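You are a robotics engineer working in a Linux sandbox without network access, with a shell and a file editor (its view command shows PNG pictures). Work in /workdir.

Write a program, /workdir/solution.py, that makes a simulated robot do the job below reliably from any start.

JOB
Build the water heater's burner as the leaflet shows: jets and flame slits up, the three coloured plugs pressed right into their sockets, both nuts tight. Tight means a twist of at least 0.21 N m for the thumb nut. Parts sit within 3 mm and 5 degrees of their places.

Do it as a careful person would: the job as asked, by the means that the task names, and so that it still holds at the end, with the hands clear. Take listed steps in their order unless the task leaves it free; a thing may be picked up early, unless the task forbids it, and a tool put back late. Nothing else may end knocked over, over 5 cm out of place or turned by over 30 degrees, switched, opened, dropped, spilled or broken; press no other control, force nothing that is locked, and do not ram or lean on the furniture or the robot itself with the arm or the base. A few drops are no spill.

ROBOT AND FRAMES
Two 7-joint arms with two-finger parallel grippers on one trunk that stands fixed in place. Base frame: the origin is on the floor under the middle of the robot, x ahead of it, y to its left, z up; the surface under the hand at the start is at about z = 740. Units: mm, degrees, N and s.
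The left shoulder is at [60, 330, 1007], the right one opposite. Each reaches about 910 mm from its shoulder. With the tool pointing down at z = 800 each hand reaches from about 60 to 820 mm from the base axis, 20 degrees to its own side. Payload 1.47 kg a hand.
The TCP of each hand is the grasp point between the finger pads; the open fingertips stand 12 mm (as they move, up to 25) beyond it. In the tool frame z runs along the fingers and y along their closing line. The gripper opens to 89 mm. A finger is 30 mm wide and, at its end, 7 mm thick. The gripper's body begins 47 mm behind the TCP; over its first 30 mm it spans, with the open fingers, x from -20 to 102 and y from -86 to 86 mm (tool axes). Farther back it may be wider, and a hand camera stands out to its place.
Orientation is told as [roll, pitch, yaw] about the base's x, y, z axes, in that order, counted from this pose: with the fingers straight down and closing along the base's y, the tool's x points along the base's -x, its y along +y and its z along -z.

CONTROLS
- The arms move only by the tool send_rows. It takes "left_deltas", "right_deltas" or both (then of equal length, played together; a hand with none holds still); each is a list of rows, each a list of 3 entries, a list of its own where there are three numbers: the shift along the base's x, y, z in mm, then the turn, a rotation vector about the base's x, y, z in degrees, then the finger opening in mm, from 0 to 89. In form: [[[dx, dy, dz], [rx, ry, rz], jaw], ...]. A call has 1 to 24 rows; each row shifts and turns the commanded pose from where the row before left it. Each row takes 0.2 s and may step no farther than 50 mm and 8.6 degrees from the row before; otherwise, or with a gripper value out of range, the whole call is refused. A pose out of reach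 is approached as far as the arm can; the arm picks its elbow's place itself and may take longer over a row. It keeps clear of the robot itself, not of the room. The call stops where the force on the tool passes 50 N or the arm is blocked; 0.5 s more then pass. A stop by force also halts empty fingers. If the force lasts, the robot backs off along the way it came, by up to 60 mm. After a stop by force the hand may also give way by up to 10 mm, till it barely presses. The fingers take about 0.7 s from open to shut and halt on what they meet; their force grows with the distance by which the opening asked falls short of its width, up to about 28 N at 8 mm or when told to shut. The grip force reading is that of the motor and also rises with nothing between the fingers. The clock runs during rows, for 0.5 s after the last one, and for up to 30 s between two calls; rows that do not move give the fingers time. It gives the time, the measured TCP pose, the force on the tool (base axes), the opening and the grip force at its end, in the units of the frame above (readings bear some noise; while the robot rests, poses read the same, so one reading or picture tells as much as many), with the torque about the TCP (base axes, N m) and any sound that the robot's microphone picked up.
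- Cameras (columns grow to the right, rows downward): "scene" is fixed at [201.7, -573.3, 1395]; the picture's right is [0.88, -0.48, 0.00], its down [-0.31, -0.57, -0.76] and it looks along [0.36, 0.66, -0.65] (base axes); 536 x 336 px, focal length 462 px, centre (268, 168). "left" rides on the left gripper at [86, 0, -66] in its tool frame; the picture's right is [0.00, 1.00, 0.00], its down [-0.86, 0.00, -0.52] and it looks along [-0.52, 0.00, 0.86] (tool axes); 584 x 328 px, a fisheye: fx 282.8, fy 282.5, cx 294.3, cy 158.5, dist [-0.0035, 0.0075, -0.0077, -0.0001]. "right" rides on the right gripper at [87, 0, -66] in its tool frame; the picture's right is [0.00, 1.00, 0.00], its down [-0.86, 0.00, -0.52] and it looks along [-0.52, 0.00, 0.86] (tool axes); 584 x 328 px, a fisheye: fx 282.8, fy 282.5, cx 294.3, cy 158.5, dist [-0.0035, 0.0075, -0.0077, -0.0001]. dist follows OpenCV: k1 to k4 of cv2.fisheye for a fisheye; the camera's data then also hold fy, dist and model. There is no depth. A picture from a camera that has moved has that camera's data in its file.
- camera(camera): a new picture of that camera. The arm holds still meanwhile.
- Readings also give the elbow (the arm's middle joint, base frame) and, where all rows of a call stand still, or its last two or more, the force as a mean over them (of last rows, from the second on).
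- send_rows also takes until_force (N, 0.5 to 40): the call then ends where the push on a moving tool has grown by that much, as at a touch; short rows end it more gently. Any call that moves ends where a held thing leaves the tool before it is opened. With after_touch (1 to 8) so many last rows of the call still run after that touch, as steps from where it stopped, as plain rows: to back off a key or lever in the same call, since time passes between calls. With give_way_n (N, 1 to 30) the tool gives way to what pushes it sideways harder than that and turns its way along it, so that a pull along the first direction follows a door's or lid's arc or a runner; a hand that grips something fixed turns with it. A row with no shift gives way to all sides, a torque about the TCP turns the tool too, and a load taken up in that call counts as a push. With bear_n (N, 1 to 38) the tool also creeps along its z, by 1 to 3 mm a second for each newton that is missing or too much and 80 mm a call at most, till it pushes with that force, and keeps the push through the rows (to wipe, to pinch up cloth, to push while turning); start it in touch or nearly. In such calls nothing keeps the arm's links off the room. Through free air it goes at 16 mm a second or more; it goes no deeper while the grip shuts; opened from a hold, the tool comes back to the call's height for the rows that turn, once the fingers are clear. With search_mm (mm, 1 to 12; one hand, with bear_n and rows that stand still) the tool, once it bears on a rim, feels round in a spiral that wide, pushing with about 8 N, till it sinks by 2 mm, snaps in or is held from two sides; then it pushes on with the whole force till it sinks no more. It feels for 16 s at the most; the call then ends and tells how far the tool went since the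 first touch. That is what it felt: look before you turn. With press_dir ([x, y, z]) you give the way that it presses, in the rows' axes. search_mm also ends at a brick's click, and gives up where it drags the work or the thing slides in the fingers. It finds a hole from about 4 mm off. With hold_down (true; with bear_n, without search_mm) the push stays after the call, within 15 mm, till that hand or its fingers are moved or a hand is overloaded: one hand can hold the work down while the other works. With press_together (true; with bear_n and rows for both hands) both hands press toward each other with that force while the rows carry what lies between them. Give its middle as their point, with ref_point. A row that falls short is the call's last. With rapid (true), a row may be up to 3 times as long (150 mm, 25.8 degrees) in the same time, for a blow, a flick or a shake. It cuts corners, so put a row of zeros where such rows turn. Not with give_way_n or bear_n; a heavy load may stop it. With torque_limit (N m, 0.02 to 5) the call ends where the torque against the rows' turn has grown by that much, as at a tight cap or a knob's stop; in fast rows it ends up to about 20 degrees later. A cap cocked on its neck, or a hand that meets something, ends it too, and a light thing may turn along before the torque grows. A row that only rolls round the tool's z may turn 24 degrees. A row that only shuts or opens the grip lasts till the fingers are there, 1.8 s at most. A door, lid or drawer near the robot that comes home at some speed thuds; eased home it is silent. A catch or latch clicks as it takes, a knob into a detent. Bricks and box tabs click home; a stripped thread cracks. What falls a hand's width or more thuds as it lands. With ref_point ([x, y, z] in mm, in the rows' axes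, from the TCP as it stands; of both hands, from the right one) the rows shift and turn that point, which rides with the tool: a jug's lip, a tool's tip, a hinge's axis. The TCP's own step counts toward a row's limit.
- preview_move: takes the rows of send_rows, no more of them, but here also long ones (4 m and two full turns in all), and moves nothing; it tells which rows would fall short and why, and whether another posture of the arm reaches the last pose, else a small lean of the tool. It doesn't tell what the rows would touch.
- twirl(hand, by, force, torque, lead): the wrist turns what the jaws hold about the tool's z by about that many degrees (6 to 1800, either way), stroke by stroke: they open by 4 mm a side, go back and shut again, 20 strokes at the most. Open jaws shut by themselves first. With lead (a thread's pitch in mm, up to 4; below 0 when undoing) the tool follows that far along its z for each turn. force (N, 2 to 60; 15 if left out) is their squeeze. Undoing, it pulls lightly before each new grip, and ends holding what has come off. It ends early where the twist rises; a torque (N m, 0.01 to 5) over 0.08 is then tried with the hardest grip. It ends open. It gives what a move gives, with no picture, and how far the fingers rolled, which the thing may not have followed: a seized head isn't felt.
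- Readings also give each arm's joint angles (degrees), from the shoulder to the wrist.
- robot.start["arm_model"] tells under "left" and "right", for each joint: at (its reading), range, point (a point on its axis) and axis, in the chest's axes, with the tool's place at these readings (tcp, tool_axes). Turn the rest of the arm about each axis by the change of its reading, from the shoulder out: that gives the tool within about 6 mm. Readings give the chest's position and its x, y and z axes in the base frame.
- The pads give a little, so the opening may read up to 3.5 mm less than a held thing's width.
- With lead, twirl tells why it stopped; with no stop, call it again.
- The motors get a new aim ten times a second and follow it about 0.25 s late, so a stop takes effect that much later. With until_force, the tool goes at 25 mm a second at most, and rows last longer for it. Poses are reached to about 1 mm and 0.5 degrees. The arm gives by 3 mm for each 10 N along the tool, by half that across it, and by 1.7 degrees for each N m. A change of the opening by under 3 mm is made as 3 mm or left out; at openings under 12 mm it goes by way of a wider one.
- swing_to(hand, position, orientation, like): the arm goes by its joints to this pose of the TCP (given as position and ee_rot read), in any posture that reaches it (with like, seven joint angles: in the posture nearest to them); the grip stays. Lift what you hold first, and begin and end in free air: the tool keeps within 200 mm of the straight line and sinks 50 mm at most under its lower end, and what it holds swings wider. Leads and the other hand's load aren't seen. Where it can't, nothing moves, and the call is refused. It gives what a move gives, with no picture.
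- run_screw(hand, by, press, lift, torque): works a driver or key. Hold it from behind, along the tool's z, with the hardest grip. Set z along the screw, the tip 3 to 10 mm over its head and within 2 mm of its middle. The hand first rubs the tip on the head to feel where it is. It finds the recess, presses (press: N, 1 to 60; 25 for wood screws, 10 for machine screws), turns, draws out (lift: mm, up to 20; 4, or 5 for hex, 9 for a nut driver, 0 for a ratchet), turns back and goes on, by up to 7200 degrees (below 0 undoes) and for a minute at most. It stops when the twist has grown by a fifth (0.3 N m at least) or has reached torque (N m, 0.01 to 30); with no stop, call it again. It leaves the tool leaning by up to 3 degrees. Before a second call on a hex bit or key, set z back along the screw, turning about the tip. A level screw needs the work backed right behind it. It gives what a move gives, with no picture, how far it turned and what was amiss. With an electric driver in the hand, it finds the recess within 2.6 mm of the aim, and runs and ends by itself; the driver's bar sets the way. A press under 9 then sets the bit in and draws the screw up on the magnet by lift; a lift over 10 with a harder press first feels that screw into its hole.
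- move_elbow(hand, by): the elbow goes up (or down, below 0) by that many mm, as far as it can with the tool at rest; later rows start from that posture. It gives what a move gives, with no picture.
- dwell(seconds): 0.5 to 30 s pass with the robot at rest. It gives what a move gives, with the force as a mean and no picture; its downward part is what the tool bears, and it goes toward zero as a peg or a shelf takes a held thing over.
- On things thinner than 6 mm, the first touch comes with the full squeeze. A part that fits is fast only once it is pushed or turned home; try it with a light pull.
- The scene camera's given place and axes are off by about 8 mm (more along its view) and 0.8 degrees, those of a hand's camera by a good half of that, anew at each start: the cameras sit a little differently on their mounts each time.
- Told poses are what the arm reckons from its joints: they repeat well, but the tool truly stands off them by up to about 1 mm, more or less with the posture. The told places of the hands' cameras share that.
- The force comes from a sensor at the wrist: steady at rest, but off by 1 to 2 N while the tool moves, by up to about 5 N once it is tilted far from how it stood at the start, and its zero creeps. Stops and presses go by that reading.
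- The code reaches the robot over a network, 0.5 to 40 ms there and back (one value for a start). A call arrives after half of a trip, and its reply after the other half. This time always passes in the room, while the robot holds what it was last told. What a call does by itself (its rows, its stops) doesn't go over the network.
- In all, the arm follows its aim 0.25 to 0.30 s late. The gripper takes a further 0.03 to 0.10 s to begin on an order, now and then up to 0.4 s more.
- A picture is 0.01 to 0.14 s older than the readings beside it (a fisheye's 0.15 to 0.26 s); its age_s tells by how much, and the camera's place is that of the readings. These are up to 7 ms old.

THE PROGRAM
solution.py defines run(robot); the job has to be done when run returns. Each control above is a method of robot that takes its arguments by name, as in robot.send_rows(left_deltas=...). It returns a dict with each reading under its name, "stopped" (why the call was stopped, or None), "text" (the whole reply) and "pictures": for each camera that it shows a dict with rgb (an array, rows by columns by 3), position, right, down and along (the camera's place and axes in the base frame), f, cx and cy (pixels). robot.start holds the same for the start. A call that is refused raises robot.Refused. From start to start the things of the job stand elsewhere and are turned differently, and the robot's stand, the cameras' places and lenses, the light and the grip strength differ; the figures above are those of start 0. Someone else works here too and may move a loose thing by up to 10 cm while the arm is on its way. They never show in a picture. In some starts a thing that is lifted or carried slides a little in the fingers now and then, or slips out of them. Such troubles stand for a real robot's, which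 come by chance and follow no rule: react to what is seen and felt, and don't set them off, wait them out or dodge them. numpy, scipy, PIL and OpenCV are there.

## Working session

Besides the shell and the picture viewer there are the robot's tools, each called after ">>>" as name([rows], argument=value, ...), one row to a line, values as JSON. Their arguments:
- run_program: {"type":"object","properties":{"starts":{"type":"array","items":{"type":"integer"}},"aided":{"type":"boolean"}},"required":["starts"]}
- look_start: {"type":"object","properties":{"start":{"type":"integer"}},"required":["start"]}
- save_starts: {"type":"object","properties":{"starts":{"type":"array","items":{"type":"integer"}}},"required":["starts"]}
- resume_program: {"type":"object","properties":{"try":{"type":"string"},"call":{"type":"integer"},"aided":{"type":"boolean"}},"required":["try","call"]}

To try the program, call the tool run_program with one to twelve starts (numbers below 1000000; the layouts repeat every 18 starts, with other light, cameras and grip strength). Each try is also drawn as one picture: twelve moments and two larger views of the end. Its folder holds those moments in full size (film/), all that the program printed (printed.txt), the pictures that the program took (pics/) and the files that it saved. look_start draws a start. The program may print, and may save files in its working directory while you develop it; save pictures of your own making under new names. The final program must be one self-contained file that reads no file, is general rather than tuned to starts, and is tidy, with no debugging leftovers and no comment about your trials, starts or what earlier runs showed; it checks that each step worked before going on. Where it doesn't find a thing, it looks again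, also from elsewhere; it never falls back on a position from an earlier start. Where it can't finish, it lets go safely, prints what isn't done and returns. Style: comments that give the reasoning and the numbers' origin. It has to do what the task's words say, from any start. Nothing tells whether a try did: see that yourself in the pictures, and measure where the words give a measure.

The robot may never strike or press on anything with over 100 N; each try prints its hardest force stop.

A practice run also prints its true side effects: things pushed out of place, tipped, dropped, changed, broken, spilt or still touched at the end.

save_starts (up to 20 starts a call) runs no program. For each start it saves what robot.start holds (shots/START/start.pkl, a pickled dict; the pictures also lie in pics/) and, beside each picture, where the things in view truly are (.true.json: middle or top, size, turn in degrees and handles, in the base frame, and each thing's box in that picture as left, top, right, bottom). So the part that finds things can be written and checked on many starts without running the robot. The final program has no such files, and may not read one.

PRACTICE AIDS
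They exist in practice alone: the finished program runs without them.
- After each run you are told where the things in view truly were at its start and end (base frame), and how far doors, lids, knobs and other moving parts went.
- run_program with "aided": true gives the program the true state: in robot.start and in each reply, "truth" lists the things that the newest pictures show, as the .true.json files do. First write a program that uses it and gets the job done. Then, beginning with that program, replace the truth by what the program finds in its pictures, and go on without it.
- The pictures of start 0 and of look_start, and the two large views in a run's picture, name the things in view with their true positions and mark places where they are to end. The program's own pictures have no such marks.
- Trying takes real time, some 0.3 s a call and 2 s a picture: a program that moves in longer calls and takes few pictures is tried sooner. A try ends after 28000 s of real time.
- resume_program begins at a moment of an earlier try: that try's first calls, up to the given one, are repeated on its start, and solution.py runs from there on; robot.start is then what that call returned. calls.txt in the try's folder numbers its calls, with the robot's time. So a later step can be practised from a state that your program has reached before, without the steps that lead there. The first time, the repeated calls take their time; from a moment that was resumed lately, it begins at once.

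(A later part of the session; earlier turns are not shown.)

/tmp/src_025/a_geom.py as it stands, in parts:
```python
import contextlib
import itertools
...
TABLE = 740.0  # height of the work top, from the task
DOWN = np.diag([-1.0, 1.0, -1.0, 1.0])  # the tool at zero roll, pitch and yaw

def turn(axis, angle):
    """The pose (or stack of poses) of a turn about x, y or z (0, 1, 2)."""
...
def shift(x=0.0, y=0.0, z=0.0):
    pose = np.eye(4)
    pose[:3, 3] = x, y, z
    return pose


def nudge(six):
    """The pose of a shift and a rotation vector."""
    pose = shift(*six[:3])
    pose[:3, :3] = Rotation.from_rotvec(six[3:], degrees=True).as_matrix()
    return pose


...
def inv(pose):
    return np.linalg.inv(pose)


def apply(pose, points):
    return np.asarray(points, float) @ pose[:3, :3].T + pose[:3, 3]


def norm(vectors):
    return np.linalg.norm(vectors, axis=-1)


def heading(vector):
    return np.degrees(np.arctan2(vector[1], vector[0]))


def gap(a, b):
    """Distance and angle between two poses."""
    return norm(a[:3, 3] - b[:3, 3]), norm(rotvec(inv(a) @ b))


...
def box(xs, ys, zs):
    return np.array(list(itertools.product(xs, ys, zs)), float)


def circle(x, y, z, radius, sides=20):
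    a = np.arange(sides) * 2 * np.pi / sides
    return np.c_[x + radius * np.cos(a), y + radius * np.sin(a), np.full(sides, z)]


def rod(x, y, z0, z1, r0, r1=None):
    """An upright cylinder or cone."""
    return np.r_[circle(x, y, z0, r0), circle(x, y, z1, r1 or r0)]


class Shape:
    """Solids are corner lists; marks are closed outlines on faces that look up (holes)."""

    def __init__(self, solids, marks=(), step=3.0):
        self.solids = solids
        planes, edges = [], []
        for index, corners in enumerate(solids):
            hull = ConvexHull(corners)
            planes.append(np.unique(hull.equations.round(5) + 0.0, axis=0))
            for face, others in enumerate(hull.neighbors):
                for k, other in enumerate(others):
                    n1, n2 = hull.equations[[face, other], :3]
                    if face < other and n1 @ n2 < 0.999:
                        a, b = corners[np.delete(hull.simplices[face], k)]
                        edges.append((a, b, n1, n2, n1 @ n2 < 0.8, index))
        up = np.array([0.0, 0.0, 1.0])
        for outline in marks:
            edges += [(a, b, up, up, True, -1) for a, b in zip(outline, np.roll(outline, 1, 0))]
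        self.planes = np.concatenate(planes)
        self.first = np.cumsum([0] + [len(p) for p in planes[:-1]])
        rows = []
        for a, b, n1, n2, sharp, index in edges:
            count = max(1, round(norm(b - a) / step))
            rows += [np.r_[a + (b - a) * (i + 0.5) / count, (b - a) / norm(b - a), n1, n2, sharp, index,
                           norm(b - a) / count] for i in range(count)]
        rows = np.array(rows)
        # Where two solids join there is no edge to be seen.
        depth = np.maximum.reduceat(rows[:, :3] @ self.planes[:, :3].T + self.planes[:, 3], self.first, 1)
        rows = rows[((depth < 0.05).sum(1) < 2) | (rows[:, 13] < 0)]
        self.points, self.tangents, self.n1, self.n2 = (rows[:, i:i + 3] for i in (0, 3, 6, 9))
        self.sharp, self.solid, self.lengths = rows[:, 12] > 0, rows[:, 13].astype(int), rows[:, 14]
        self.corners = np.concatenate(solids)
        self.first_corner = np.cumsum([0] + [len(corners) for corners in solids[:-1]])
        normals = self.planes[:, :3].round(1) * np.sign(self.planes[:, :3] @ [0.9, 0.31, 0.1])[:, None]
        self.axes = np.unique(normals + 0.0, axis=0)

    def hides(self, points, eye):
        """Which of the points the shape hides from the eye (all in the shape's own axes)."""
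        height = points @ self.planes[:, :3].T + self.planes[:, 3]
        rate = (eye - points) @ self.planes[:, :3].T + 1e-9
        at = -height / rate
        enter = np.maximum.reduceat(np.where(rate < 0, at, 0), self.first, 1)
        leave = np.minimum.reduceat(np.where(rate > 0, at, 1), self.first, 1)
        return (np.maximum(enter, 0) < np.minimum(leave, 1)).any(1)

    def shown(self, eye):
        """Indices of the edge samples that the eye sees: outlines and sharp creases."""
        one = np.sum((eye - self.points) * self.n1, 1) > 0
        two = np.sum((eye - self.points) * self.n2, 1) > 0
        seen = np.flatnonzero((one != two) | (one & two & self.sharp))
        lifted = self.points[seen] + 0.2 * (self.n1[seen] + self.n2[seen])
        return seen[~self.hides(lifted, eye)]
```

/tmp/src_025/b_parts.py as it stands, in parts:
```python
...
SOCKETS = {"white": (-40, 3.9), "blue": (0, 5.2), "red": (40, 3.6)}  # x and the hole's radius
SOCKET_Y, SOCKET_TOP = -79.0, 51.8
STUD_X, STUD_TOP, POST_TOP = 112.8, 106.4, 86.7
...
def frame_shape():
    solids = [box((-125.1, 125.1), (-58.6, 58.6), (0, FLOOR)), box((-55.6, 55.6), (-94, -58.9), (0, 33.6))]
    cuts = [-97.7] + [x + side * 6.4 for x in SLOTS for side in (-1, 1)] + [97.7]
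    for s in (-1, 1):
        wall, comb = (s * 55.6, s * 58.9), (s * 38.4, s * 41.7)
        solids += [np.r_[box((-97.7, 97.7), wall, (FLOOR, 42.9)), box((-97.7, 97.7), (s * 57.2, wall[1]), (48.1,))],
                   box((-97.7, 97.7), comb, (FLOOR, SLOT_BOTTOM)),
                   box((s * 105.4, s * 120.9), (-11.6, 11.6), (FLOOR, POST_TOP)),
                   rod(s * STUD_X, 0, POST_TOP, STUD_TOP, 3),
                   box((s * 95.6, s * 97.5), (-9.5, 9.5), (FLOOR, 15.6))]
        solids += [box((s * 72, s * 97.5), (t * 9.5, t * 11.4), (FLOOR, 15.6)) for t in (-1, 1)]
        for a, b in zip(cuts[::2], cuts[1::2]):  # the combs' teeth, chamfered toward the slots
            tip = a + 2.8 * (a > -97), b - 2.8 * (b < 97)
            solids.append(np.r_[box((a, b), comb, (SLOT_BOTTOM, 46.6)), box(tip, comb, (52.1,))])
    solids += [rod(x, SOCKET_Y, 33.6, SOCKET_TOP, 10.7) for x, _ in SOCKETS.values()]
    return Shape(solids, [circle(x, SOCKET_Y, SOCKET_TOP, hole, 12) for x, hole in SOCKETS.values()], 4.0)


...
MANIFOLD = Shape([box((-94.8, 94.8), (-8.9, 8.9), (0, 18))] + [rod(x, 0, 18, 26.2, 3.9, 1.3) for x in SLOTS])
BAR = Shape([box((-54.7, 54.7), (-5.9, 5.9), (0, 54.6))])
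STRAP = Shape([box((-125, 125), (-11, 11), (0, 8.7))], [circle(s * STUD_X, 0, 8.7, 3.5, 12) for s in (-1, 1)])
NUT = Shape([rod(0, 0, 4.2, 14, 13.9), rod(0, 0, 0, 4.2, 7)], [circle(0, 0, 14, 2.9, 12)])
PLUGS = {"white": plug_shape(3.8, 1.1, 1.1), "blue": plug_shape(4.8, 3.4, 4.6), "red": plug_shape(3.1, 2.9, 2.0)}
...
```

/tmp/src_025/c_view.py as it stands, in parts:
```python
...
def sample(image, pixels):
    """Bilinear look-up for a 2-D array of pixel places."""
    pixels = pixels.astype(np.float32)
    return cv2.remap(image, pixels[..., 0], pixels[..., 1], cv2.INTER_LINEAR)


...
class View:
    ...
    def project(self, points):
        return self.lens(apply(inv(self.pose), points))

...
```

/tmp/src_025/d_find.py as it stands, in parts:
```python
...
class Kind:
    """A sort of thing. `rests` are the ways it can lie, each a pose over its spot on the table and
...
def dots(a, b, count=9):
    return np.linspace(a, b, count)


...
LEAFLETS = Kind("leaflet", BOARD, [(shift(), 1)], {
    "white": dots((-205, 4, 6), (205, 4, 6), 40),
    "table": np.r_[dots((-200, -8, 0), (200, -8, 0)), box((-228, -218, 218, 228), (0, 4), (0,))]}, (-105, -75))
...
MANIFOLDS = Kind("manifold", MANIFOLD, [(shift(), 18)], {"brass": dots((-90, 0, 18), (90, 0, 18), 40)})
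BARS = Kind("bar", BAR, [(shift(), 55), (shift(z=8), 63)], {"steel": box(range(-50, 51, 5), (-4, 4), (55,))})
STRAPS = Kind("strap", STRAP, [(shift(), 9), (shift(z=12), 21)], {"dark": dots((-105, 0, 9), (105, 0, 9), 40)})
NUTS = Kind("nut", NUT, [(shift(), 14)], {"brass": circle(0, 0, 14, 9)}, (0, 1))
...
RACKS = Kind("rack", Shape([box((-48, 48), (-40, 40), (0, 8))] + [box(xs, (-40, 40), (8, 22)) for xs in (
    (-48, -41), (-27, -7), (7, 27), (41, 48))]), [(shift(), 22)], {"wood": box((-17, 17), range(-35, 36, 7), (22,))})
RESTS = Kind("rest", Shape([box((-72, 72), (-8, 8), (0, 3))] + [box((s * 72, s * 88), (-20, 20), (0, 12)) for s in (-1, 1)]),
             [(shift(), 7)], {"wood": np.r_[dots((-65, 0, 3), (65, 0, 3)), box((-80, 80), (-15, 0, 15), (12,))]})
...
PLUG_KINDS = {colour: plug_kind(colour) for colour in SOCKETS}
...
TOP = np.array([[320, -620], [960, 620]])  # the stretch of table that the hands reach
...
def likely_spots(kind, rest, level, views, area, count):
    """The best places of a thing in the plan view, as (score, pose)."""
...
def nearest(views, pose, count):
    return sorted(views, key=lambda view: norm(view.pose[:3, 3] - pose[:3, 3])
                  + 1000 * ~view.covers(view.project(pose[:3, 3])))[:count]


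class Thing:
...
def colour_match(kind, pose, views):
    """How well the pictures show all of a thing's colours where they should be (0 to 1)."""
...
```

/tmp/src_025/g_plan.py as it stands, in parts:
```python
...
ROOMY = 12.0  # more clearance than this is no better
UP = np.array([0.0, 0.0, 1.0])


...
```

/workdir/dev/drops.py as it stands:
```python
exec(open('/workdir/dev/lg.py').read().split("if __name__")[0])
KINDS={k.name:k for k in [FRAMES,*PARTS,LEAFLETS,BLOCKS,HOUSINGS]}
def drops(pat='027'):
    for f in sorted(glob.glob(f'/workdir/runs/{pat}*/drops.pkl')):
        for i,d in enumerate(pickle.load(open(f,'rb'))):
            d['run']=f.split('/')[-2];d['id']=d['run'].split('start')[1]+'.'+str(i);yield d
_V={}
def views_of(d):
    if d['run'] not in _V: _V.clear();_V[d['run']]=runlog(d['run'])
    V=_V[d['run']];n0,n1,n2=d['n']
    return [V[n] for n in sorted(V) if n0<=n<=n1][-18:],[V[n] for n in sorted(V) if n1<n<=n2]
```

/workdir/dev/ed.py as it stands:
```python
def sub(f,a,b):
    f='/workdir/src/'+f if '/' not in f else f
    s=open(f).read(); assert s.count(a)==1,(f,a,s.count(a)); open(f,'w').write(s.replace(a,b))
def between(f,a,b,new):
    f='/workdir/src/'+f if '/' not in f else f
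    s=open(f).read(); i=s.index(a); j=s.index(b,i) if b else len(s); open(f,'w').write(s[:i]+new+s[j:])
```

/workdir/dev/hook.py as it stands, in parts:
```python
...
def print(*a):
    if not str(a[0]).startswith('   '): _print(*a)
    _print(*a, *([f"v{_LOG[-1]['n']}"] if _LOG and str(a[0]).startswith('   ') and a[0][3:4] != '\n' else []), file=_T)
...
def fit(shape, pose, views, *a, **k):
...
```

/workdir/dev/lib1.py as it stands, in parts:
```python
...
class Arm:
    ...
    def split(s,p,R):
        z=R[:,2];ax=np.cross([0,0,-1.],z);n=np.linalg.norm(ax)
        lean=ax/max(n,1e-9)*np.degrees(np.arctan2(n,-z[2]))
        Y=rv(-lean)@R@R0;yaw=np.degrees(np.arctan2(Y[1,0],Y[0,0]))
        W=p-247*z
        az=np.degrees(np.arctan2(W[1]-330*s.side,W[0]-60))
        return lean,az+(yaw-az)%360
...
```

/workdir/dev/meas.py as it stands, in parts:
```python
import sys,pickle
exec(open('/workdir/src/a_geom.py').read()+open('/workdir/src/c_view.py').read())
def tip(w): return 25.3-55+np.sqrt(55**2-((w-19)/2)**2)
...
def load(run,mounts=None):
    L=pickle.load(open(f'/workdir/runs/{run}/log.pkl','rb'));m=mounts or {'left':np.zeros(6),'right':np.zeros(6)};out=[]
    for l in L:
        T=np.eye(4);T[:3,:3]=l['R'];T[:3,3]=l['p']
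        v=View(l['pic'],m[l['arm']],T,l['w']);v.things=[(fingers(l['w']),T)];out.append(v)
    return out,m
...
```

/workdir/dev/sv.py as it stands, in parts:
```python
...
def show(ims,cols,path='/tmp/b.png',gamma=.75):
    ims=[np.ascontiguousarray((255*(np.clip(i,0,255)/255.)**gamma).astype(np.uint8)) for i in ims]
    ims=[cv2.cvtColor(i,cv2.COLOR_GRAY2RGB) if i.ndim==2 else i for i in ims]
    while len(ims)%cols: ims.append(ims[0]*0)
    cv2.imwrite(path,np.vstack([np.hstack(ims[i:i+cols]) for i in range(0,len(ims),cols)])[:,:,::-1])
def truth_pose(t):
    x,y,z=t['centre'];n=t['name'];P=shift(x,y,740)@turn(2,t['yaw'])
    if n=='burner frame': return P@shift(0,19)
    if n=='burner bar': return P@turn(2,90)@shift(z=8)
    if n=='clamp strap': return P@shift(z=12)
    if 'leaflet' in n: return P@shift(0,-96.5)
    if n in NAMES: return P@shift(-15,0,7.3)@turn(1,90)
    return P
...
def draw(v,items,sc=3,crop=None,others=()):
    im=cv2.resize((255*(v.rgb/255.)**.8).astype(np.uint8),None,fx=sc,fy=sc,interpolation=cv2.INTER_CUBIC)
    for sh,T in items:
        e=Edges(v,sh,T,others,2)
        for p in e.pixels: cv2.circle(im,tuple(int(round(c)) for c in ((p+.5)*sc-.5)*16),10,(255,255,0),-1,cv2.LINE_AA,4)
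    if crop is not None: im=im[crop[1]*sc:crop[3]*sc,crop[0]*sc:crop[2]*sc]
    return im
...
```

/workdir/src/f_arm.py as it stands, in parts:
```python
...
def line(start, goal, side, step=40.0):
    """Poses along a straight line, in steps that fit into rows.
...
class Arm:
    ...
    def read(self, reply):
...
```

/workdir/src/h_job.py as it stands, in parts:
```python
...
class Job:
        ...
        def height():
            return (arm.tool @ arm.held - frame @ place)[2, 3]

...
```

```bash
cd /workdir && export OPENBLAS_NUM_THREADS=1 && python3 - <<'E'
exec(open('/workdir/dev/drops.py').read())
ims=[]
for d in drops():
    if d['id'] in ('1.1','2.5','25.4','2.1','3.1'):
        far,close=views_of(d);print(d['id'],len(close))
        for v in (close*2)[:4]:
            c=np.clip(v.project(np.array(d['truth']['centre'])).astype(int),(105,80),(584-105,328-80))
            im=cv2.resize(v.rgb[c[1]-80:c[1]+80,c[0]-105:c[0]+105],None,fx=1.5,fy=1.5,interpolation=cv2.INTER_CUBIC);cv2.putText(im,d['id'],(3,15),0,.5,(255,0,255),1);ims.append(im)
show(ims,4,gamma=.8)
E
```

```text
1.1 4
2.1 4
2.5 4
25.4 4
3.1 4
```

View /tmp/b.png

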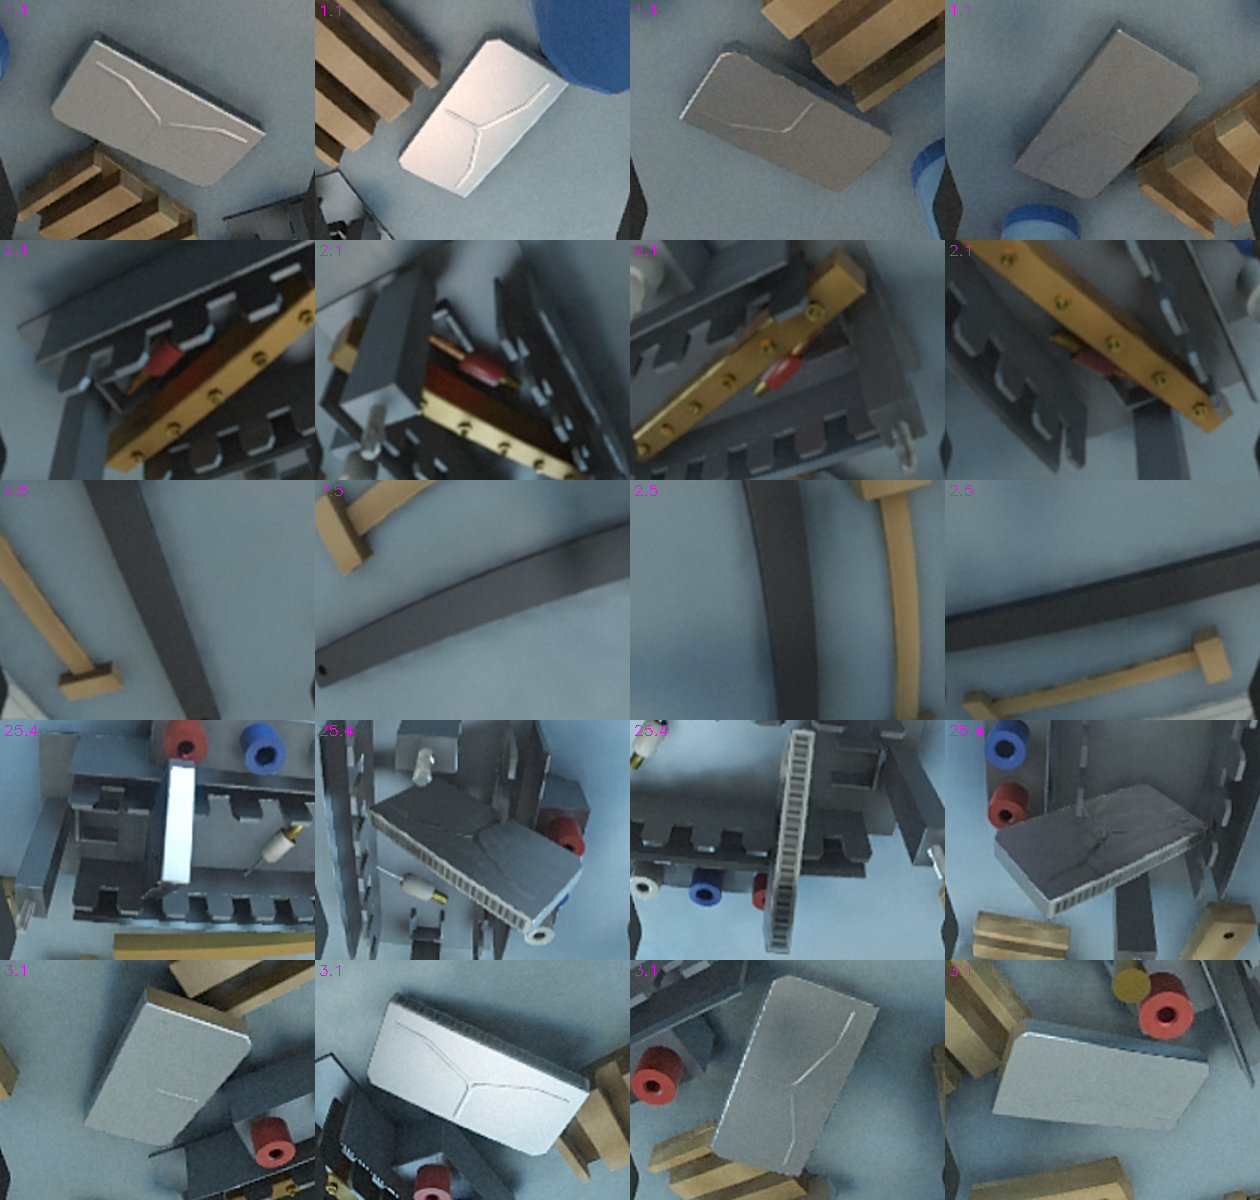

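```bash
cd /workdir && export OPENBLAS_NUM_THREADS=1 && python3 - <<'E'
exec(open('/workdir/dev/drops.py').read())
ims=[]
for d in drops():
    if d['id'] in ('1.1','25.6'):
        far,close=views_of(d);t=d['truth']
        side=shift(z=0)@turn(0,90)@shift(z=-27.3)
        p,m=max((fit(BAR,shift(*t['centre'])@turn(2,y)@side,close,(3,3,1,1,1,4),widths=(5,3,2,1.3,1,1)) for y in range(0,180,10)),key=lambda r:r[1]);print(d['id'],m,t['yaw'],heading(p[:,0]))
        g=np.stack(np.meshgrid(np.arange(-62,62,.2),np.arange(62,-8,-.2)),-1)
        pts=np.dstack([g[...,0],np.full(g.shape[:2],5.9),g[...,1]])
        a=[sample(v.tone,v.project(apply(p,pts))) for v in close]
        e=np.mean([norm(np.dstack(np.gradient(x.mean(2)))) for x in a],0)
        im=np.dstack([np.clip(e*18000,0,255)]*3).astype(np.uint8).copy()
        for x in range(-60,61,10): cv2.line(im,(310+x*5,0),(310+x*5,8),(255,255,0));cv2.putText(im,str(x),(300+x*5,20),0,.35,(255,255,0))
        for z in range(0,61,10): cv2.line(im,(0,310-z*5),(8,310-z*5),(255,255,0));cv2.putText(im,str(z),(10,314-z*5),0,.35,(255,255,0))
        ims.append(im)
show(ims,2,gamma=.8)
E
```

```text
1.1 0.5680381704078944 89.0 104.63129765087938
25.6 0.5340828303449587 -2.0 87.47392501488413
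```

View /tmp/b.png

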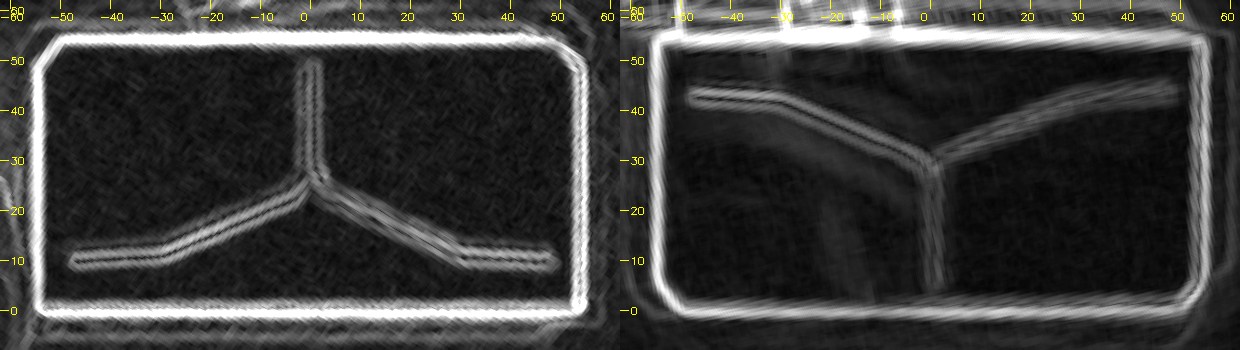

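```bash
cd /workdir && python3 - <<'E'
exec(open('dev/ed.py').read())
sub('a_geom.py','"""Solids are corner lists; marks are closed outlines on faces that look up (holes)."""','"""Solids are corner lists; marks are closed outlines on faces, each with the way that its face looks."""')
sub('a_geom.py','''        up = np.array([0.0, 0.0, 1.0])
        for outline in marks:
            edges += [(a, b, up, up, True, -1) for a, b in zip(outline, np.roll(outline, 1, 0))]''','''        for outline, normal in marks:
            edges += [(a, b, normal, normal, True, -1) for a, b in zip(outline, np.roll(outline, 1, 0))]''')
sub('a_geom.py','''        depth = np.maximum.reduceat(rows[:, :3] @ self.planes[:, :3].T + self.planes[:, 3], self.first, 1)
        rows = rows[((depth < 0.05).sum(1) < 2) | (rows[:, 13] < 0)]''','''        rows = rows[((self.outside(rows[:, :3]) < 0.05).sum(1) < 2) | (rows[:, 13] < 0)]''')
sub('a_geom.py','''    def hides(self, points, eye):''','''    def outside(self, points):
        """About how far each point is outside each solid; inside, that is below zero."""
        return np.maximum.reduceat(points @ self.planes[:, :3].T + self.planes[:, 3], self.first, 1)

    def hides(self, points, eye):''')
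sub('a_geom.py','DOWN = np.diag','UP = np.array([0.0, 0.0, 1.0])\nDOWN = np.diag')
sub('g_plan.py','UP = np.array([0.0, 0.0, 1.0])\n','')
sub('a_geom.py','''def rod(x, y''','''def hole(x, y, z, radius):
    return circle(x, y, z, radius, 12), UP


def rod(x, y''')
sub('b_parts.py','[circle(x, SOCKET_Y, SOCKET_TOP, hole, 12) for x, hole in SOCKETS.values()]','[hole(x, SOCKET_Y, SOCKET_TOP, bore) for x, bore in SOCKETS.values()]')
sub('b_parts.py','[circle(s * STUD_X, 0, 8.7, 3.5, 12) for s in (-1, 1)]','[hole(s * STUD_X, 0, 8.7, 3.5) for s in (-1, 1)]')
sub('b_parts.py','[circle(0, 0, 14, 2.9, 12)])','[hole(0, 0, 14, 2.9), (circle(0, 0, 0, 3.4, 12), -UP)])')
sub('b_parts.py','BAR = Shape([box((-54.7, 54.7), (-5.9, 5.9), (0, 54.6))])','''BAR = Shape([np.r_[box((-54.7, 54.7), (-5.9, 5.9), (6, 54.6)), box((-50.2, 50.2), (-5.9, 5.9), (0,))]])
# Each side of a bar bears a bead like a Y that opens toward the slits: it tells which way up a fallen bar is.
BEAD = np.array([(1, 0, 5), (1, 0, 28.4), (30, 0, 41.8), (48, 0, 43.2), (48, 0, 45.2), (30, 0, 43.8), (0.1, 0, 30.2)])
BEADED_BAR = Shape(BAR.solids, [(np.r_[BEAD, BEAD[::-1] * (-1, 1, 1)] + (0, 5.9 * s, 0), np.array([0, s, 0])) for s in (-1, 1)])''')
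E
cat > src/d_lost.py <<'E'


# ---------------------------------------------------------------------------------------------
# Finding a part that has fallen: it may lie any way up, aslant, and on top of other things.
# ---------------------------------------------------------------------------------------------


def middle(shape):
    return (shape.corners.min(0) + shape.corners.max(0)) / 2


def standing(shape, turned):
    """The rest in which a shape that is turned so stands with its middle over its spot."""
    rest = turned @ shift(*-middle(shape))
    return shift(z=-apply(rest, shape.corners)[:, 2].min()) @ rest


def fallen(kind, shape, paint, *ways):
    """A kind with its usual first rest and some more, each given by a turn and its outline's height."""
    rests = [kind.rests[0]] + [(standing(shape, turned), level) for turned, level in ways]
    return Kind(kind.name, shape, rests, paint, (0, 360))


ON_SIDE, ON_END, ON_HEAD = turn(0, 90), turn(1, 90), turn(0, 180)
FALLEN = {MANIFOLDS: fallen(MANIFOLDS, MANIFOLD, {"brass": dots((-90, 0, 9), (90, 0, 9), 40)}, (ON_SIDE, 15)),
          BARS: fallen(BARS, BEADED_BAR, {"steel": box(range(-45, 46, 10), (-3, 3), (12, 27, 42))}, (ON_SIDE, 12)),
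          STRAPS: fallen(STRAPS, STRAP, {"dark": dots((-105, 0, 4), (105, 0, 4), 40)}, (ON_SIDE, 22)),
          NUTS: fallen(NUTS, NUT, {"brass": circle(0, 0, 9, 9)}, (ON_HEAD, 10), (ON_END, 20)),
          **{kind: fallen(kind, kind.shape, {k: kind.paint[k] for k in (colour, "brass")}) for colour, kind in PLUG_KINDS.items()}}
JOLTS = (2 * qmc.Halton(6, scramble=False).random(61)[1:] - 1) * (8, 8, 8, 20, 20, 12)


def unexplained(view, known):
    """A copy of a view that is blind to the edges of the known things."""
    drawn = np.zeros(view.free.shape, np.uint8)
    for thing in known:
        index = thing.shape.shown(apply(inv(thing.pose), view.pose[:3, 3]))
        half = thing.shape.tangents[index] * thing.shape.lengths[index, None] / 2
        ends = view.project(apply(thing.pose, thing.shape.points[index, None] + [[-1], [1]] * half[:, None]))
        cv2.polylines(drawn, ends.round().astype(np.int32), False, 1, 2)
    view = copy.copy(view)
    view.free = view.free & (drawn == 0)
    return view


def perch(shape, pose, known):
    """How far a shape is above the nearest thing that could bear it; below zero if it is sunk into one."""
    points = apply(pose, shape.points)
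    return min([points[:, 2].min() - TABLE] + [t.shape.outside(apply(inv(t.pose), points)).min() for t in known])


def belief_in(kind, pose, views, known):
    """Fits a fallen part freely; returns its pose and how well it accounts for the pictures."""
    centre = apply(pose, middle(kind.shape))
    pose, match = fit(kind.shape, pose, views, (4, 4, 4, 6, 6, 6), shift(*centre), known, (4, 2.5, 1.5, 1))
    return pose, match * np.sqrt(colour_match(kind, pose, views)) / (1 + (perch(kind.shape, pose, known) / 8) ** 2)


def jolted(kind, pose, views, known, count):
    """The best of many fits, each of which starts a little off the best so far."""
    best = belief_in(kind, pose, views, known)
    for jolt in JOLTS[:count]:
        centre = shift(*apply(best[0], middle(kind.shape)))
        best = max(best, belief_in(kind, centre @ nudge(jolt) @ inv(centre) @ best[0], views, known), key=lambda b: b[1])
    return best


def beside(pose, things):
    """The things of known shape that could hide or bear a part at a pose."""
    return [t for t in things if t.kind and t.kind is not LEAFLETS and gap(t.pose, pose)[0] < 220]


def likely_falls(kind, views, known, near, guesses):
    """Poses in which a fallen part may lie, the likeliest first."""
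    area = np.clip(near[:2] + [[-220], [220]], *TOP)
    blind = [unexplained(view, beside(shift(*near), known)) for view in views]
    spots = []
    for (rest, level), raised in itertools.product(kind.rests, range(0, 100, 9)):
        found = likely_spots(kind, shift(z=raised) @ rest, level + raised, blind, area if raised else TOP, 12)
        spots += [(score, pose) for score, pose in found if -9 < perch(kind.shape, pose, beside(pose, known)) < 12]
    poses = guesses + [pose for _, pose in sorted(spots, key=lambda spot: -spot[0])[:50]]
    for count, keep in ((0, 8), (15, 8)):
        fits = [jolted(kind, pose, nearest(views, pose, 5), beside(pose, known), count) for pose in poses]
        poses, beliefs = [], []
        for pose, belief in sorted(fits, key=lambda result: -result[1]):
            if len(poses) < keep and all(max(gap(pose, other)) > 8 for other in poses):
                poses.append(pose); beliefs.append(belief)
    return poses, beliefs
E
sed -i 's/^import contextlib$/import contextlib\nimport copy/' src/a_geom.py
cat > dev/t_lost.py <<'E'
exec(open('/workdir/dev/drops.py').read())
TN={'bar':'burner bar','nut':'thumb nut','strap':'clamp strap','manifold':'jet manifold',**{v:k for k,v in NAMES.items()}}
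KINDS.update({k.name:k for k in (RACKS,RESTS)})
def setup(d):
    far,close=views_of(d);kind=KINDS[d['kind']];T={}
    for v in far+close:
        for t in (v.truth['things'] if isinstance(v.truth,dict) else v.truth): T[t['name'],tuple(t['centre'])]=t
    known=[Thing(KINDS[n].shape,p,KINDS[n]) for n,so,p,b in d['things'] if n and (b or n!=d['kind'] or (n=='bar' and p[2,3]>744 and norm(p[:2,3]-d['truth']['centre'][:2])>15) or (n=='nut' and norm(p[:2,3]-d['truth']['centre'][:2])>15))]
    return far,close,kind,known,[t for t in T.values() if t['name']==TN[d['kind']]]
def tell(kind,p,ts):
    c=apply(p,middle(kind.shape));t=min(ts,key=lambda t:norm(c-t['centre']));return f"{norm(c-t['centre']):.0f}mm/{np.degrees(np.arccos(p[2,2])):.0f}:{t['tilt']}"
if __name__=='__main__' and sys.argv[0].endswith('t_lost.py'):
  for i,d in enumerate(drops()):
    if d['id'] in ('9.3',) or (sys.argv[1] in '01' and i%2!=int(sys.argv[1])) or (sys.argv[1] not in '01' and d['id'] not in sys.argv[1:]): continue
    far,close,kind,known,ts=setup(d);t0=time.time()
    poses,bel=likely_falls(FALLEN[kind],far,known,d['at']*[1,1,0]+[0,0,760],[d['frame']@d['place'][0]])
    s=' '.join(f"{tell(kind,p,ts)} {b:.2f}," for p,b in list(zip(poses,bel))[:3])
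    t1=time.time()-t0;ok=[p for p in poses if norm(apply(p,middle(kind.shape))-d['truth']['centre'])<40]
    if ok and close:
        p,b=jolted(FALLEN[kind],ok[0],close,beside(ok[0],known),30);s+=f" | close {tell(kind,p,ts)} {b:.2f}"
    print(d['id'],d['kind'],s,f'{t1:.0f}s',flush=True)
E
export OPENBLAS_NUM_THREADS=1; timeout 570 python3 dev/t_lost.py 0 > /tmp/o0 2>&1 & timeout 570 python3 dev/t_lost.py 1 > /tmp/o1 2>&1; wait; sort -k2 /tmp/o0 /tmp/o1
```

```text
3.1 bar 0mm/90:90 0.52, 1mm/1:0 0.50, 1mm/1:0 0.50, | close 0mm/90:90 0.38 30s
2.2 bar 10mm/3:0 0.39, 16mm/5:4 0.38, 5mm/4:4 0.38, | close 5mm/9:4 0.16 37s
2.3 bar 16mm/11:3 0.43, 1mm/1:0 0.40, 18mm/9:4 0.40, | close 9mm/21:4 0.24 37s
25.6 bar 18mm/12:0 0.65, 3mm/2:0 0.62, 18mm/12:0 0.61, 30s
3.0 bar 1mm/1:0 0.46, 0mm/1:0 0.44, 317mm/14:0 0.43, | close 1mm/0:0 0.29 30s
1.0 bar 1mm/1:0 0.51, 0mm/3:0 0.48, 17mm/2:0 0.48, | close 1mm/0:0 0.47 32s
1.1 bar 1mm/1:0 0.56, 2mm/0:0 0.55, 2mm/0:0 0.54, | close 1mm/90:90 0.42 33s
25.4 bar 2mm/0:0 0.48, 3mm/0:0 0.45, 2mm/2:0 0.44, | close 33mm/3:39 0.16 29s
22.3 bar 2mm/2:0 0.42, 11mm/1:0 0.41, 3mm/1:0 0.40, | close 2mm/2:0 0.25 32s
2.4 bar 330mm/12:4 0.40, 7mm/4:4 0.39, 15mm/5:4 0.38, | close 3mm/5:4 0.17 30s
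31.1 bar 3mm/1:0 0.57, 484mm/9:0 0.45, 2mm/90:89 0.45, | close 2mm/89:89 0.40 28s
25.5 bar 3mm/3:0 0.55, 3mm/3:0 0.55, 12mm/21:0 0.52, 30s
31.3 bar 3mm/4:0 0.52, 2mm/90:89 0.50, 210mm/8:0 0.40, | close 2mm/89:89 0.40 27s
31.2 bar 3mm/90:89 0.53, 4mm/7:0 0.45, 21mm/16:0 0.44, | close 1mm/89:89 0.39 29s
9.1 bar 4mm/2:0 0.52, 3mm/1:0 0.51, 2mm/92:86 0.47, | close 0mm/87:86 0.41 29s
5.1 bar 5mm/1:0 0.64, 1mm/1:0 0.44, 2mm/2:0 0.44, | close 1mm/1:0 0.20 27s
22.2 bar 7mm/1:0 0.54, 4mm/2:0 0.50, 282mm/13:0 0.47, | close 2mm/0:0 0.25 29s
25.2 blue 2mm/90:90 0.54, 322mm/93:90 0.05, 359mm/39:90 0.05, | close 1mm/90:90 0.47 12s
31.0 blue 2mm/92:90 0.63, 185mm/134:90 0.06, 208mm/112:90 0.06, | close 2mm/90:90 0.45 12s
22.0 blue 3mm/92:90 0.53, 3mm/94:90 0.52, 47mm/91:90 0.05, | close 2mm/89:90 0.46 12s
2.0 manifold 1mm/11:9 0.58, 1mm/11:9 0.58, 5mm/101:9 0.55, | close 1mm/8:9 0.42 22s
25.0 manifold 2mm/89:90 0.70, 6mm/1:90 0.63, 510mm/96:90 0.21, | close 1mm/89:90 0.61 17s
3.3 nut 1mm/2:0 0.78, 1mm/2:0 0.78, 0mm/2:0 0.75, | close 1mm/1:0 0.52 15s
22.4 nut 2mm/4:0 0.63, 2mm/1:0 0.62, 1mm/7:0 0.60, | close 4mm/1:180 0.37 15s
2.1 red 1mm/90:90 0.44, 158mm/93:90 0.15, 653mm/98:90 0.13, | close 1mm/90:90 0.21 15s
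5.0 red 1mm/92:90 0.60, 177mm/81:90 0.09, 191mm/82:90 0.08, | close 1mm/90:90 0.48 12s
22.1 red 2mm/93:90 0.50, 619mm/100:90 0.10, 146mm/93:90 0.08, | close 1mm/89:90 0.42 14s
25.3 red 3mm/90:90 0.52, 836mm/96:90 0.13, 805mm/102:90 0.11, | close 2mm/90:90 0.40 12s
9.2 strap 1mm/90:90 0.63, 727mm/109:90 0.35, 6mm/10:90 0.31, | close 2mm/89:90 0.48 19s
3.2 strap 2mm/0:0 0.75, 519mm/114:0 0.31, 223mm/3:0 0.29, | close 1mm/1:0 0.77 18s
2.5 strap 2mm/2:180 0.66, 16mm/94:180 0.40, 516mm/105:180 0.24, | close 1mm/3:180 0.51 21s
5.2 strap 5mm/174:0 0.61, 3mm/6:0 0.49, 83mm/11:0 0.25, | close 8mm/177:0 0.28 18s
9.0 white 3mm/90:90 0.34, 234mm/92:90 0.24, 239mm/82:90 0.22, | close 2mm/89:90 0.29 12s
25.1 white 3mm/90:90 0.48, 315mm/92:90 0.19, 528mm/95:90 0.17, | close 1mm/89:90 0.30 12s
```

```bash
cd /workdir && python3 - <<'E'
exec(open('dev/ed.py').read())
between('d_lost.py','JOLTS =','def unexplained','''# Ways to set a fit off anew, about the part's middle: small and large nudges, and rolls about its length.
JOLTS = [jolt for nudges in (2 * qmc.Halton(6, scramble=False).random(37)[1:] - 1).reshape(3, 12, 6) for jolt in (
    *(nudge(six * (9, 9, 9, 22, 22, 22) / (1 + 2 * (n % 2))) for n, six in enumerate(nudges)), *turn(0, [90, 270, 180]))]


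''')
between('d_lost.py','def perch(','def beside(','''def perch(shape, pose, known):
    """How far a shape is from lying on something: by how much it floats, or is sunk into things."""
    def height(points):
        return min([points[:, 2].min() - TABLE] + [t.shape.outside(apply(inv(t.pose), points)).min() for t in known])

    core = (shape.points + 2 * middle(shape)) / 3
    return abs(height(apply(pose, shape.points))) + 4 * max(-height(apply(pose, core)), 0)


def belief_in(kind, pose, views, known):
    """Fits a fallen part freely; returns its pose and how well it accounts for the pictures."""
    centre = apply(pose, middle(kind.shape))
    pose, match = fit(kind.shape, pose, views, (4, 4, 4, 6, 6, 6), shift(*centre), known, (4, 2.5, 1.5, 1))
    return pose, match * np.sqrt(colour_match(kind, pose, views)) / (1 + (perch(kind.shape, pose, known) / 10) ** 2)


def jolted(kind, pose, views, known, jolts=JOLTS):
    """The best of many fits, each of which starts a little off the best so far."""
    best, centre = belief_in(kind, pose, views, known), shift(*middle(kind.shape))
    for jolt in jolts:
        best = max(best, belief_in(kind, best[0] @ centre @ jolt @ inv(centre), views, known), key=lambda b: b[1])
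    return best


''')
sub('d_lost.py','if -9 < perch(kind.shape, pose, beside(pose, known)) < 12]','if perch(kind.shape, pose, beside(pose, known)) < 12]')
sub('d_lost.py','for count, keep in ((0, 8), (15, 8)):','for jolts, keep in (([], 10), (JOLTS[:15], 3)):')
sub('d_lost.py','beside(pose, known), count)','beside(pose, known), jolts)')
sub('d_lost.py','all(max(gap(pose, other)) > 8 for other in poses)','all(norm(apply(pose - other + shift(), middle(kind.shape)) - middle(kind.shape)) > 10 for other in poses)')
sub('/workdir/dev/t_lost.py','''    t1=time.time()-t0;ok=[p for p in poses if norm(apply(p,middle(kind.shape))-d['truth']['centre'])<40]
    if ok and close:
        p,b=jolted(FALLEN[kind],ok[0],close,beside(ok[0],known),30);s+=f" | close {tell(kind,p,ts)} {b:.2f}"''','''    t1=time.time()-t0;R=[]
    for q in poses:
        if norm(apply(q,middle(kind.shape))-d['truth']['centre'])<50 and close:
            p,b=jolted(FALLEN[kind],q,close+nearest(far,q,2),beside(q,known));s+=f" | close {tell(kind,p,ts)} {b:.2f}";R.append((p,b))
    pickle.dump((poses,bel,R),open(f"/tmp/lost_{d['id']}.pkl",'wb'))''')
sub('/workdir/dev/t_lost.py',''' or (n=='bar' and p[2,3]>744 and norm(p[:2,3]-d['truth']['centre'][:2])>15) or (n=='nut' and norm(p[:2,3]-d['truth']['centre'][:2])>15))]''',''')]
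    at=d['at'][:2];ts=[t for t in T.values() if t['name']==TN[d['kind']]]
    ts=[t for t in ts if not any(k.kind is kind and norm(apply(k.pose,middle(kind.shape))-t['centre'])<8 for k in known)]
    d['lost']=min(ts,key=lambda t:norm(at-t['centre'][:2]))
    if d['kind']=='nut': d['lost']=d['truth']
    for t in ts:
        if norm(np.array(t['centre'])-d['lost']['centre'])>5 and t['tilt']==0: known.append(Thing(kind.shape,shift(z=t['foot_top_z'][0]-truth_pose(t)[2,3])@truth_pose(t),kind))''')
sub('/workdir/dev/t_lost.py','''print(d['id'],d['kind'],s,''','''print(d['id'],d['kind'],'tilt',d['lost']['tilt'],s,''')
E
export OPENBLAS_NUM_THREADS=1; timeout 575 python3 dev/t_lost.py 0 > /tmp/o0 2>&1 & timeout 575 python3 dev/t_lost.py 1 > /tmp/o1 2>&1; wait; sort -k2 /tmp/o0 /tmp/o1
```

```text
1.0 bar tilt 0 1mm/179:0 0.52, 17mm/2:0 0.48, 308mm/25:0 0.40, | close 1mm/0:0 0.53 | close 16mm/1:0 0.39 37s
1.1 bar tilt 0 2mm/90:90 0.51, 8mm/161:0 0.47, 52mm/5:0 0.39, | close 1mm/90:90 0.44 36s
22.3 bar tilt 0 307mm/19:0 0.45, 299mm/160:0 0.44, 11mm/1:0 0.41, | close 1mm/179:0 0.31 34s
3.0 bar tilt 0 342mm/14:0 0.49, 338mm/14:0 0.48, 319mm/14:0 0.47, 38s
22.2 bar tilt 0 360mm/166:0 0.50, 298mm/13:0 0.49, 285mm/14:0 0.48, 33s
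25.5 bar tilt 0 3mm/3:0 0.56, 25mm/149:0 0.43, 29mm/176:0 0.40, 34s
31.2 bar tilt 0 3mm/90:89 0.53, 5mm/170:0 0.50, 18mm/10:0 0.49, | close 2mm/89:89 0.44 39s
5.1 bar tilt 0 9mm/162:0 0.42, 391mm/9:0 0.39, 406mm/8:0 0.35, | close 17mm/164:0 0.20 33s
2.3 bar tilt 3 9mm/12:3 0.47, 292mm/15:4 0.44, 16mm/11:3 0.43, 35s
25.6 bar tilt 31 10mm/166:31 0.60, 18mm/7:31 0.57, 31mm/4:0 0.52, 34s
25.4 bar tilt 39 281mm/9:39 0.43, 23mm/0:39 0.42, 24mm/4:39 0.40, | close 17mm/17:39 0.26 | close 24mm/2:39 0.27 36s
2.2 bar tilt 4 290mm/12:4 0.47, 4mm/176:4 0.40, 10mm/7:4 0.39, | close 1mm/4:4 0.30 | close 9mm/7:4 0.26 35s
9.1 bar tilt 86 2mm/92:86 0.47, 277mm/15:0 0.36, 293mm/15:0 0.33, | close 0mm/87:86 0.38 39s
31.1 bar tilt 89 484mm/9:0 0.45, 2mm/89:89 0.45, 517mm/174:0 0.40, | close 2mm/89:89 0.45 39s
3.1 bar tilt 90 0mm/90:90 0.52, 266mm/11:90 0.52, 286mm/12:90 0.48, | close 0mm/90:90 0.45 38s
31.3 bar tilt 90 2mm/90:89 0.50, 210mm/7:0 0.45, 42mm/170:0 0.43, | close 2mm/89:89 0.43 35s
2.4 bar tilt 91 9mm/166:3 0.44, 289mm/13:4 0.42, 334mm/12:4 0.41, 31s
25.2 blue tilt 90 2mm/90:90 0.54, 322mm/90:90 0.05, 367mm/28:90 0.04, | close 2mm/90:90 0.49 14s
31.0 blue tilt 90 2mm/90:90 0.64, 203mm/119:90 0.07, 237mm/95:90 0.07, | close 2mm/90:90 0.52 17s
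22.0 blue tilt 90 3mm/94:90 0.54, 48mm/88:90 0.06, 232mm/84:90 0.03, | close 2mm/89:90 0.50 | close 47mm/87:90 0.06 14s
2.0 manifold tilt 9 7mm/170:9 0.60, 41mm/8:9 0.30, 67mm/30:9 0.25, | close 8mm/172:9 0.49 | close 22mm/13:9 0.27 22s
25.0 manifold tilt 90 2mm/89:90 0.70, 513mm/83:90 0.21, 570mm/76:90 0.12, | close 1mm/89:90 0.65 21s
3.3 nut tilt 0 1mm/2:0 0.78, 281mm/88:0 0.41, 295mm/96:0 0.36, | close 1mm/0:0 0.59 20s
22.4 nut tilt 180 3mm/3:180 0.54, 9mm/90:180 0.36, 22mm/80:0 0.30, | close 1mm/179:180 0.48 | close 4mm/44:180 0.29 17s
2.1 red tilt 90 1mm/90:90 0.44, 160mm/85:90 0.16, 658mm/73:90 0.13, | close 1mm/90:90 0.28 17s
5.0 red tilt 90 1mm/92:90 0.60, 153mm/90:90 0.11, 192mm/73:90 0.10, | close 1mm/91:90 0.51 17s
22.1 red tilt 90 2mm/93:90 0.51, 633mm/99:90 0.11, 189mm/95:90 0.09, | close 1mm/90:90 0.46 15s
25.3 red tilt 90 3mm/89:90 0.51, 848mm/79:90 0.13, 807mm/71:90 0.10, | close 2mm/87:90 0.43 14s
3.2 strap tilt 0 2mm/3:0 0.75, 517mm/67:0 0.34, 222mm/174:0 0.30, | close 2mm/179:0 0.74 24s
5.2 strap tilt 0 2mm/4:0 0.43, 95mm/164:0 0.31, 84mm/167:0 0.30, | close 3mm/7:0 0.36 22s
2.5 strap tilt 180 1mm/1:180 0.69, 29mm/71:180 0.29, 515mm/105:180 0.24, | close 1mm/2:180 0.58 | close 1mm/178:180 0.58 22s
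9.2 strap tilt 90 1mm/90:90 0.65, 729mm/71:90 0.31, 689mm/109:90 0.24, | close 2mm/91:90 0.56 24s
25.1 white tilt 90 3mm/87:90 0.48, 317mm/89:90 0.18, 521mm/77:90 0.18, | close 1mm/88:90 0.44 15s
9.0 white tilt 90 3mm/93:90 0.35, 234mm/92:90 0.24, 241mm/79:90 0.21, | close 2mm/90:90 0.32 16s
```

```bash
cd /workdir && export OPENBLAS_NUM_THREADS=1 && cat > dev/v_lost.py <<'E'
exec(open('/workdir/dev/t_lost.py').read())
ims=[];want=dict(a.split(':') for a in sys.argv[1:])
for d in drops():
    if d['id'] in want:
        far,close,kind,known,ts=setup(d);poses,bel,R=pickle.load(open(f"/tmp/lost_{d['id']}.pkl",'rb'))
        for w in want[d['id']]:
            p=poses[int(w)] if w.isdigit() else R['abc'.index(w)][0];c3=apply(p,middle(kind.shape));print(d['id'],c3.round(),round(perch(kind.shape,p,beside(p,known)),1))
            for v in (nearest(far,p,2) if w.isdigit() else close[:2]):
                c=np.clip(v.project(c3).astype(int),(75,60),(584-75,328-60))
                im=draw(v,[(FALLEN[kind].shape,p)],2,(c[0]-75,c[1]-60,c[0]+75,c[1]+60),known).copy();cv2.putText(im,d['id']+w,(3,15),0,.5,(255,0,255),1);ims.append(im)
show(ims,4,gamma=1)
E
python3 dev/v_lost.py 22.3:0 3.0:0 25.4:0a 31.1:0 2.3:1
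```

```text
2.3 [844. -45. 765.] 3.3
22.3 [849.  22. 765.] 4.0
25.4 [801.  21. 770.] 1.0
25.4 [537.   8. 790.] 1.4
3.0 [839.  21. 772.] 1.8
31.1 [ 801. -507.  774.] 0.2
```

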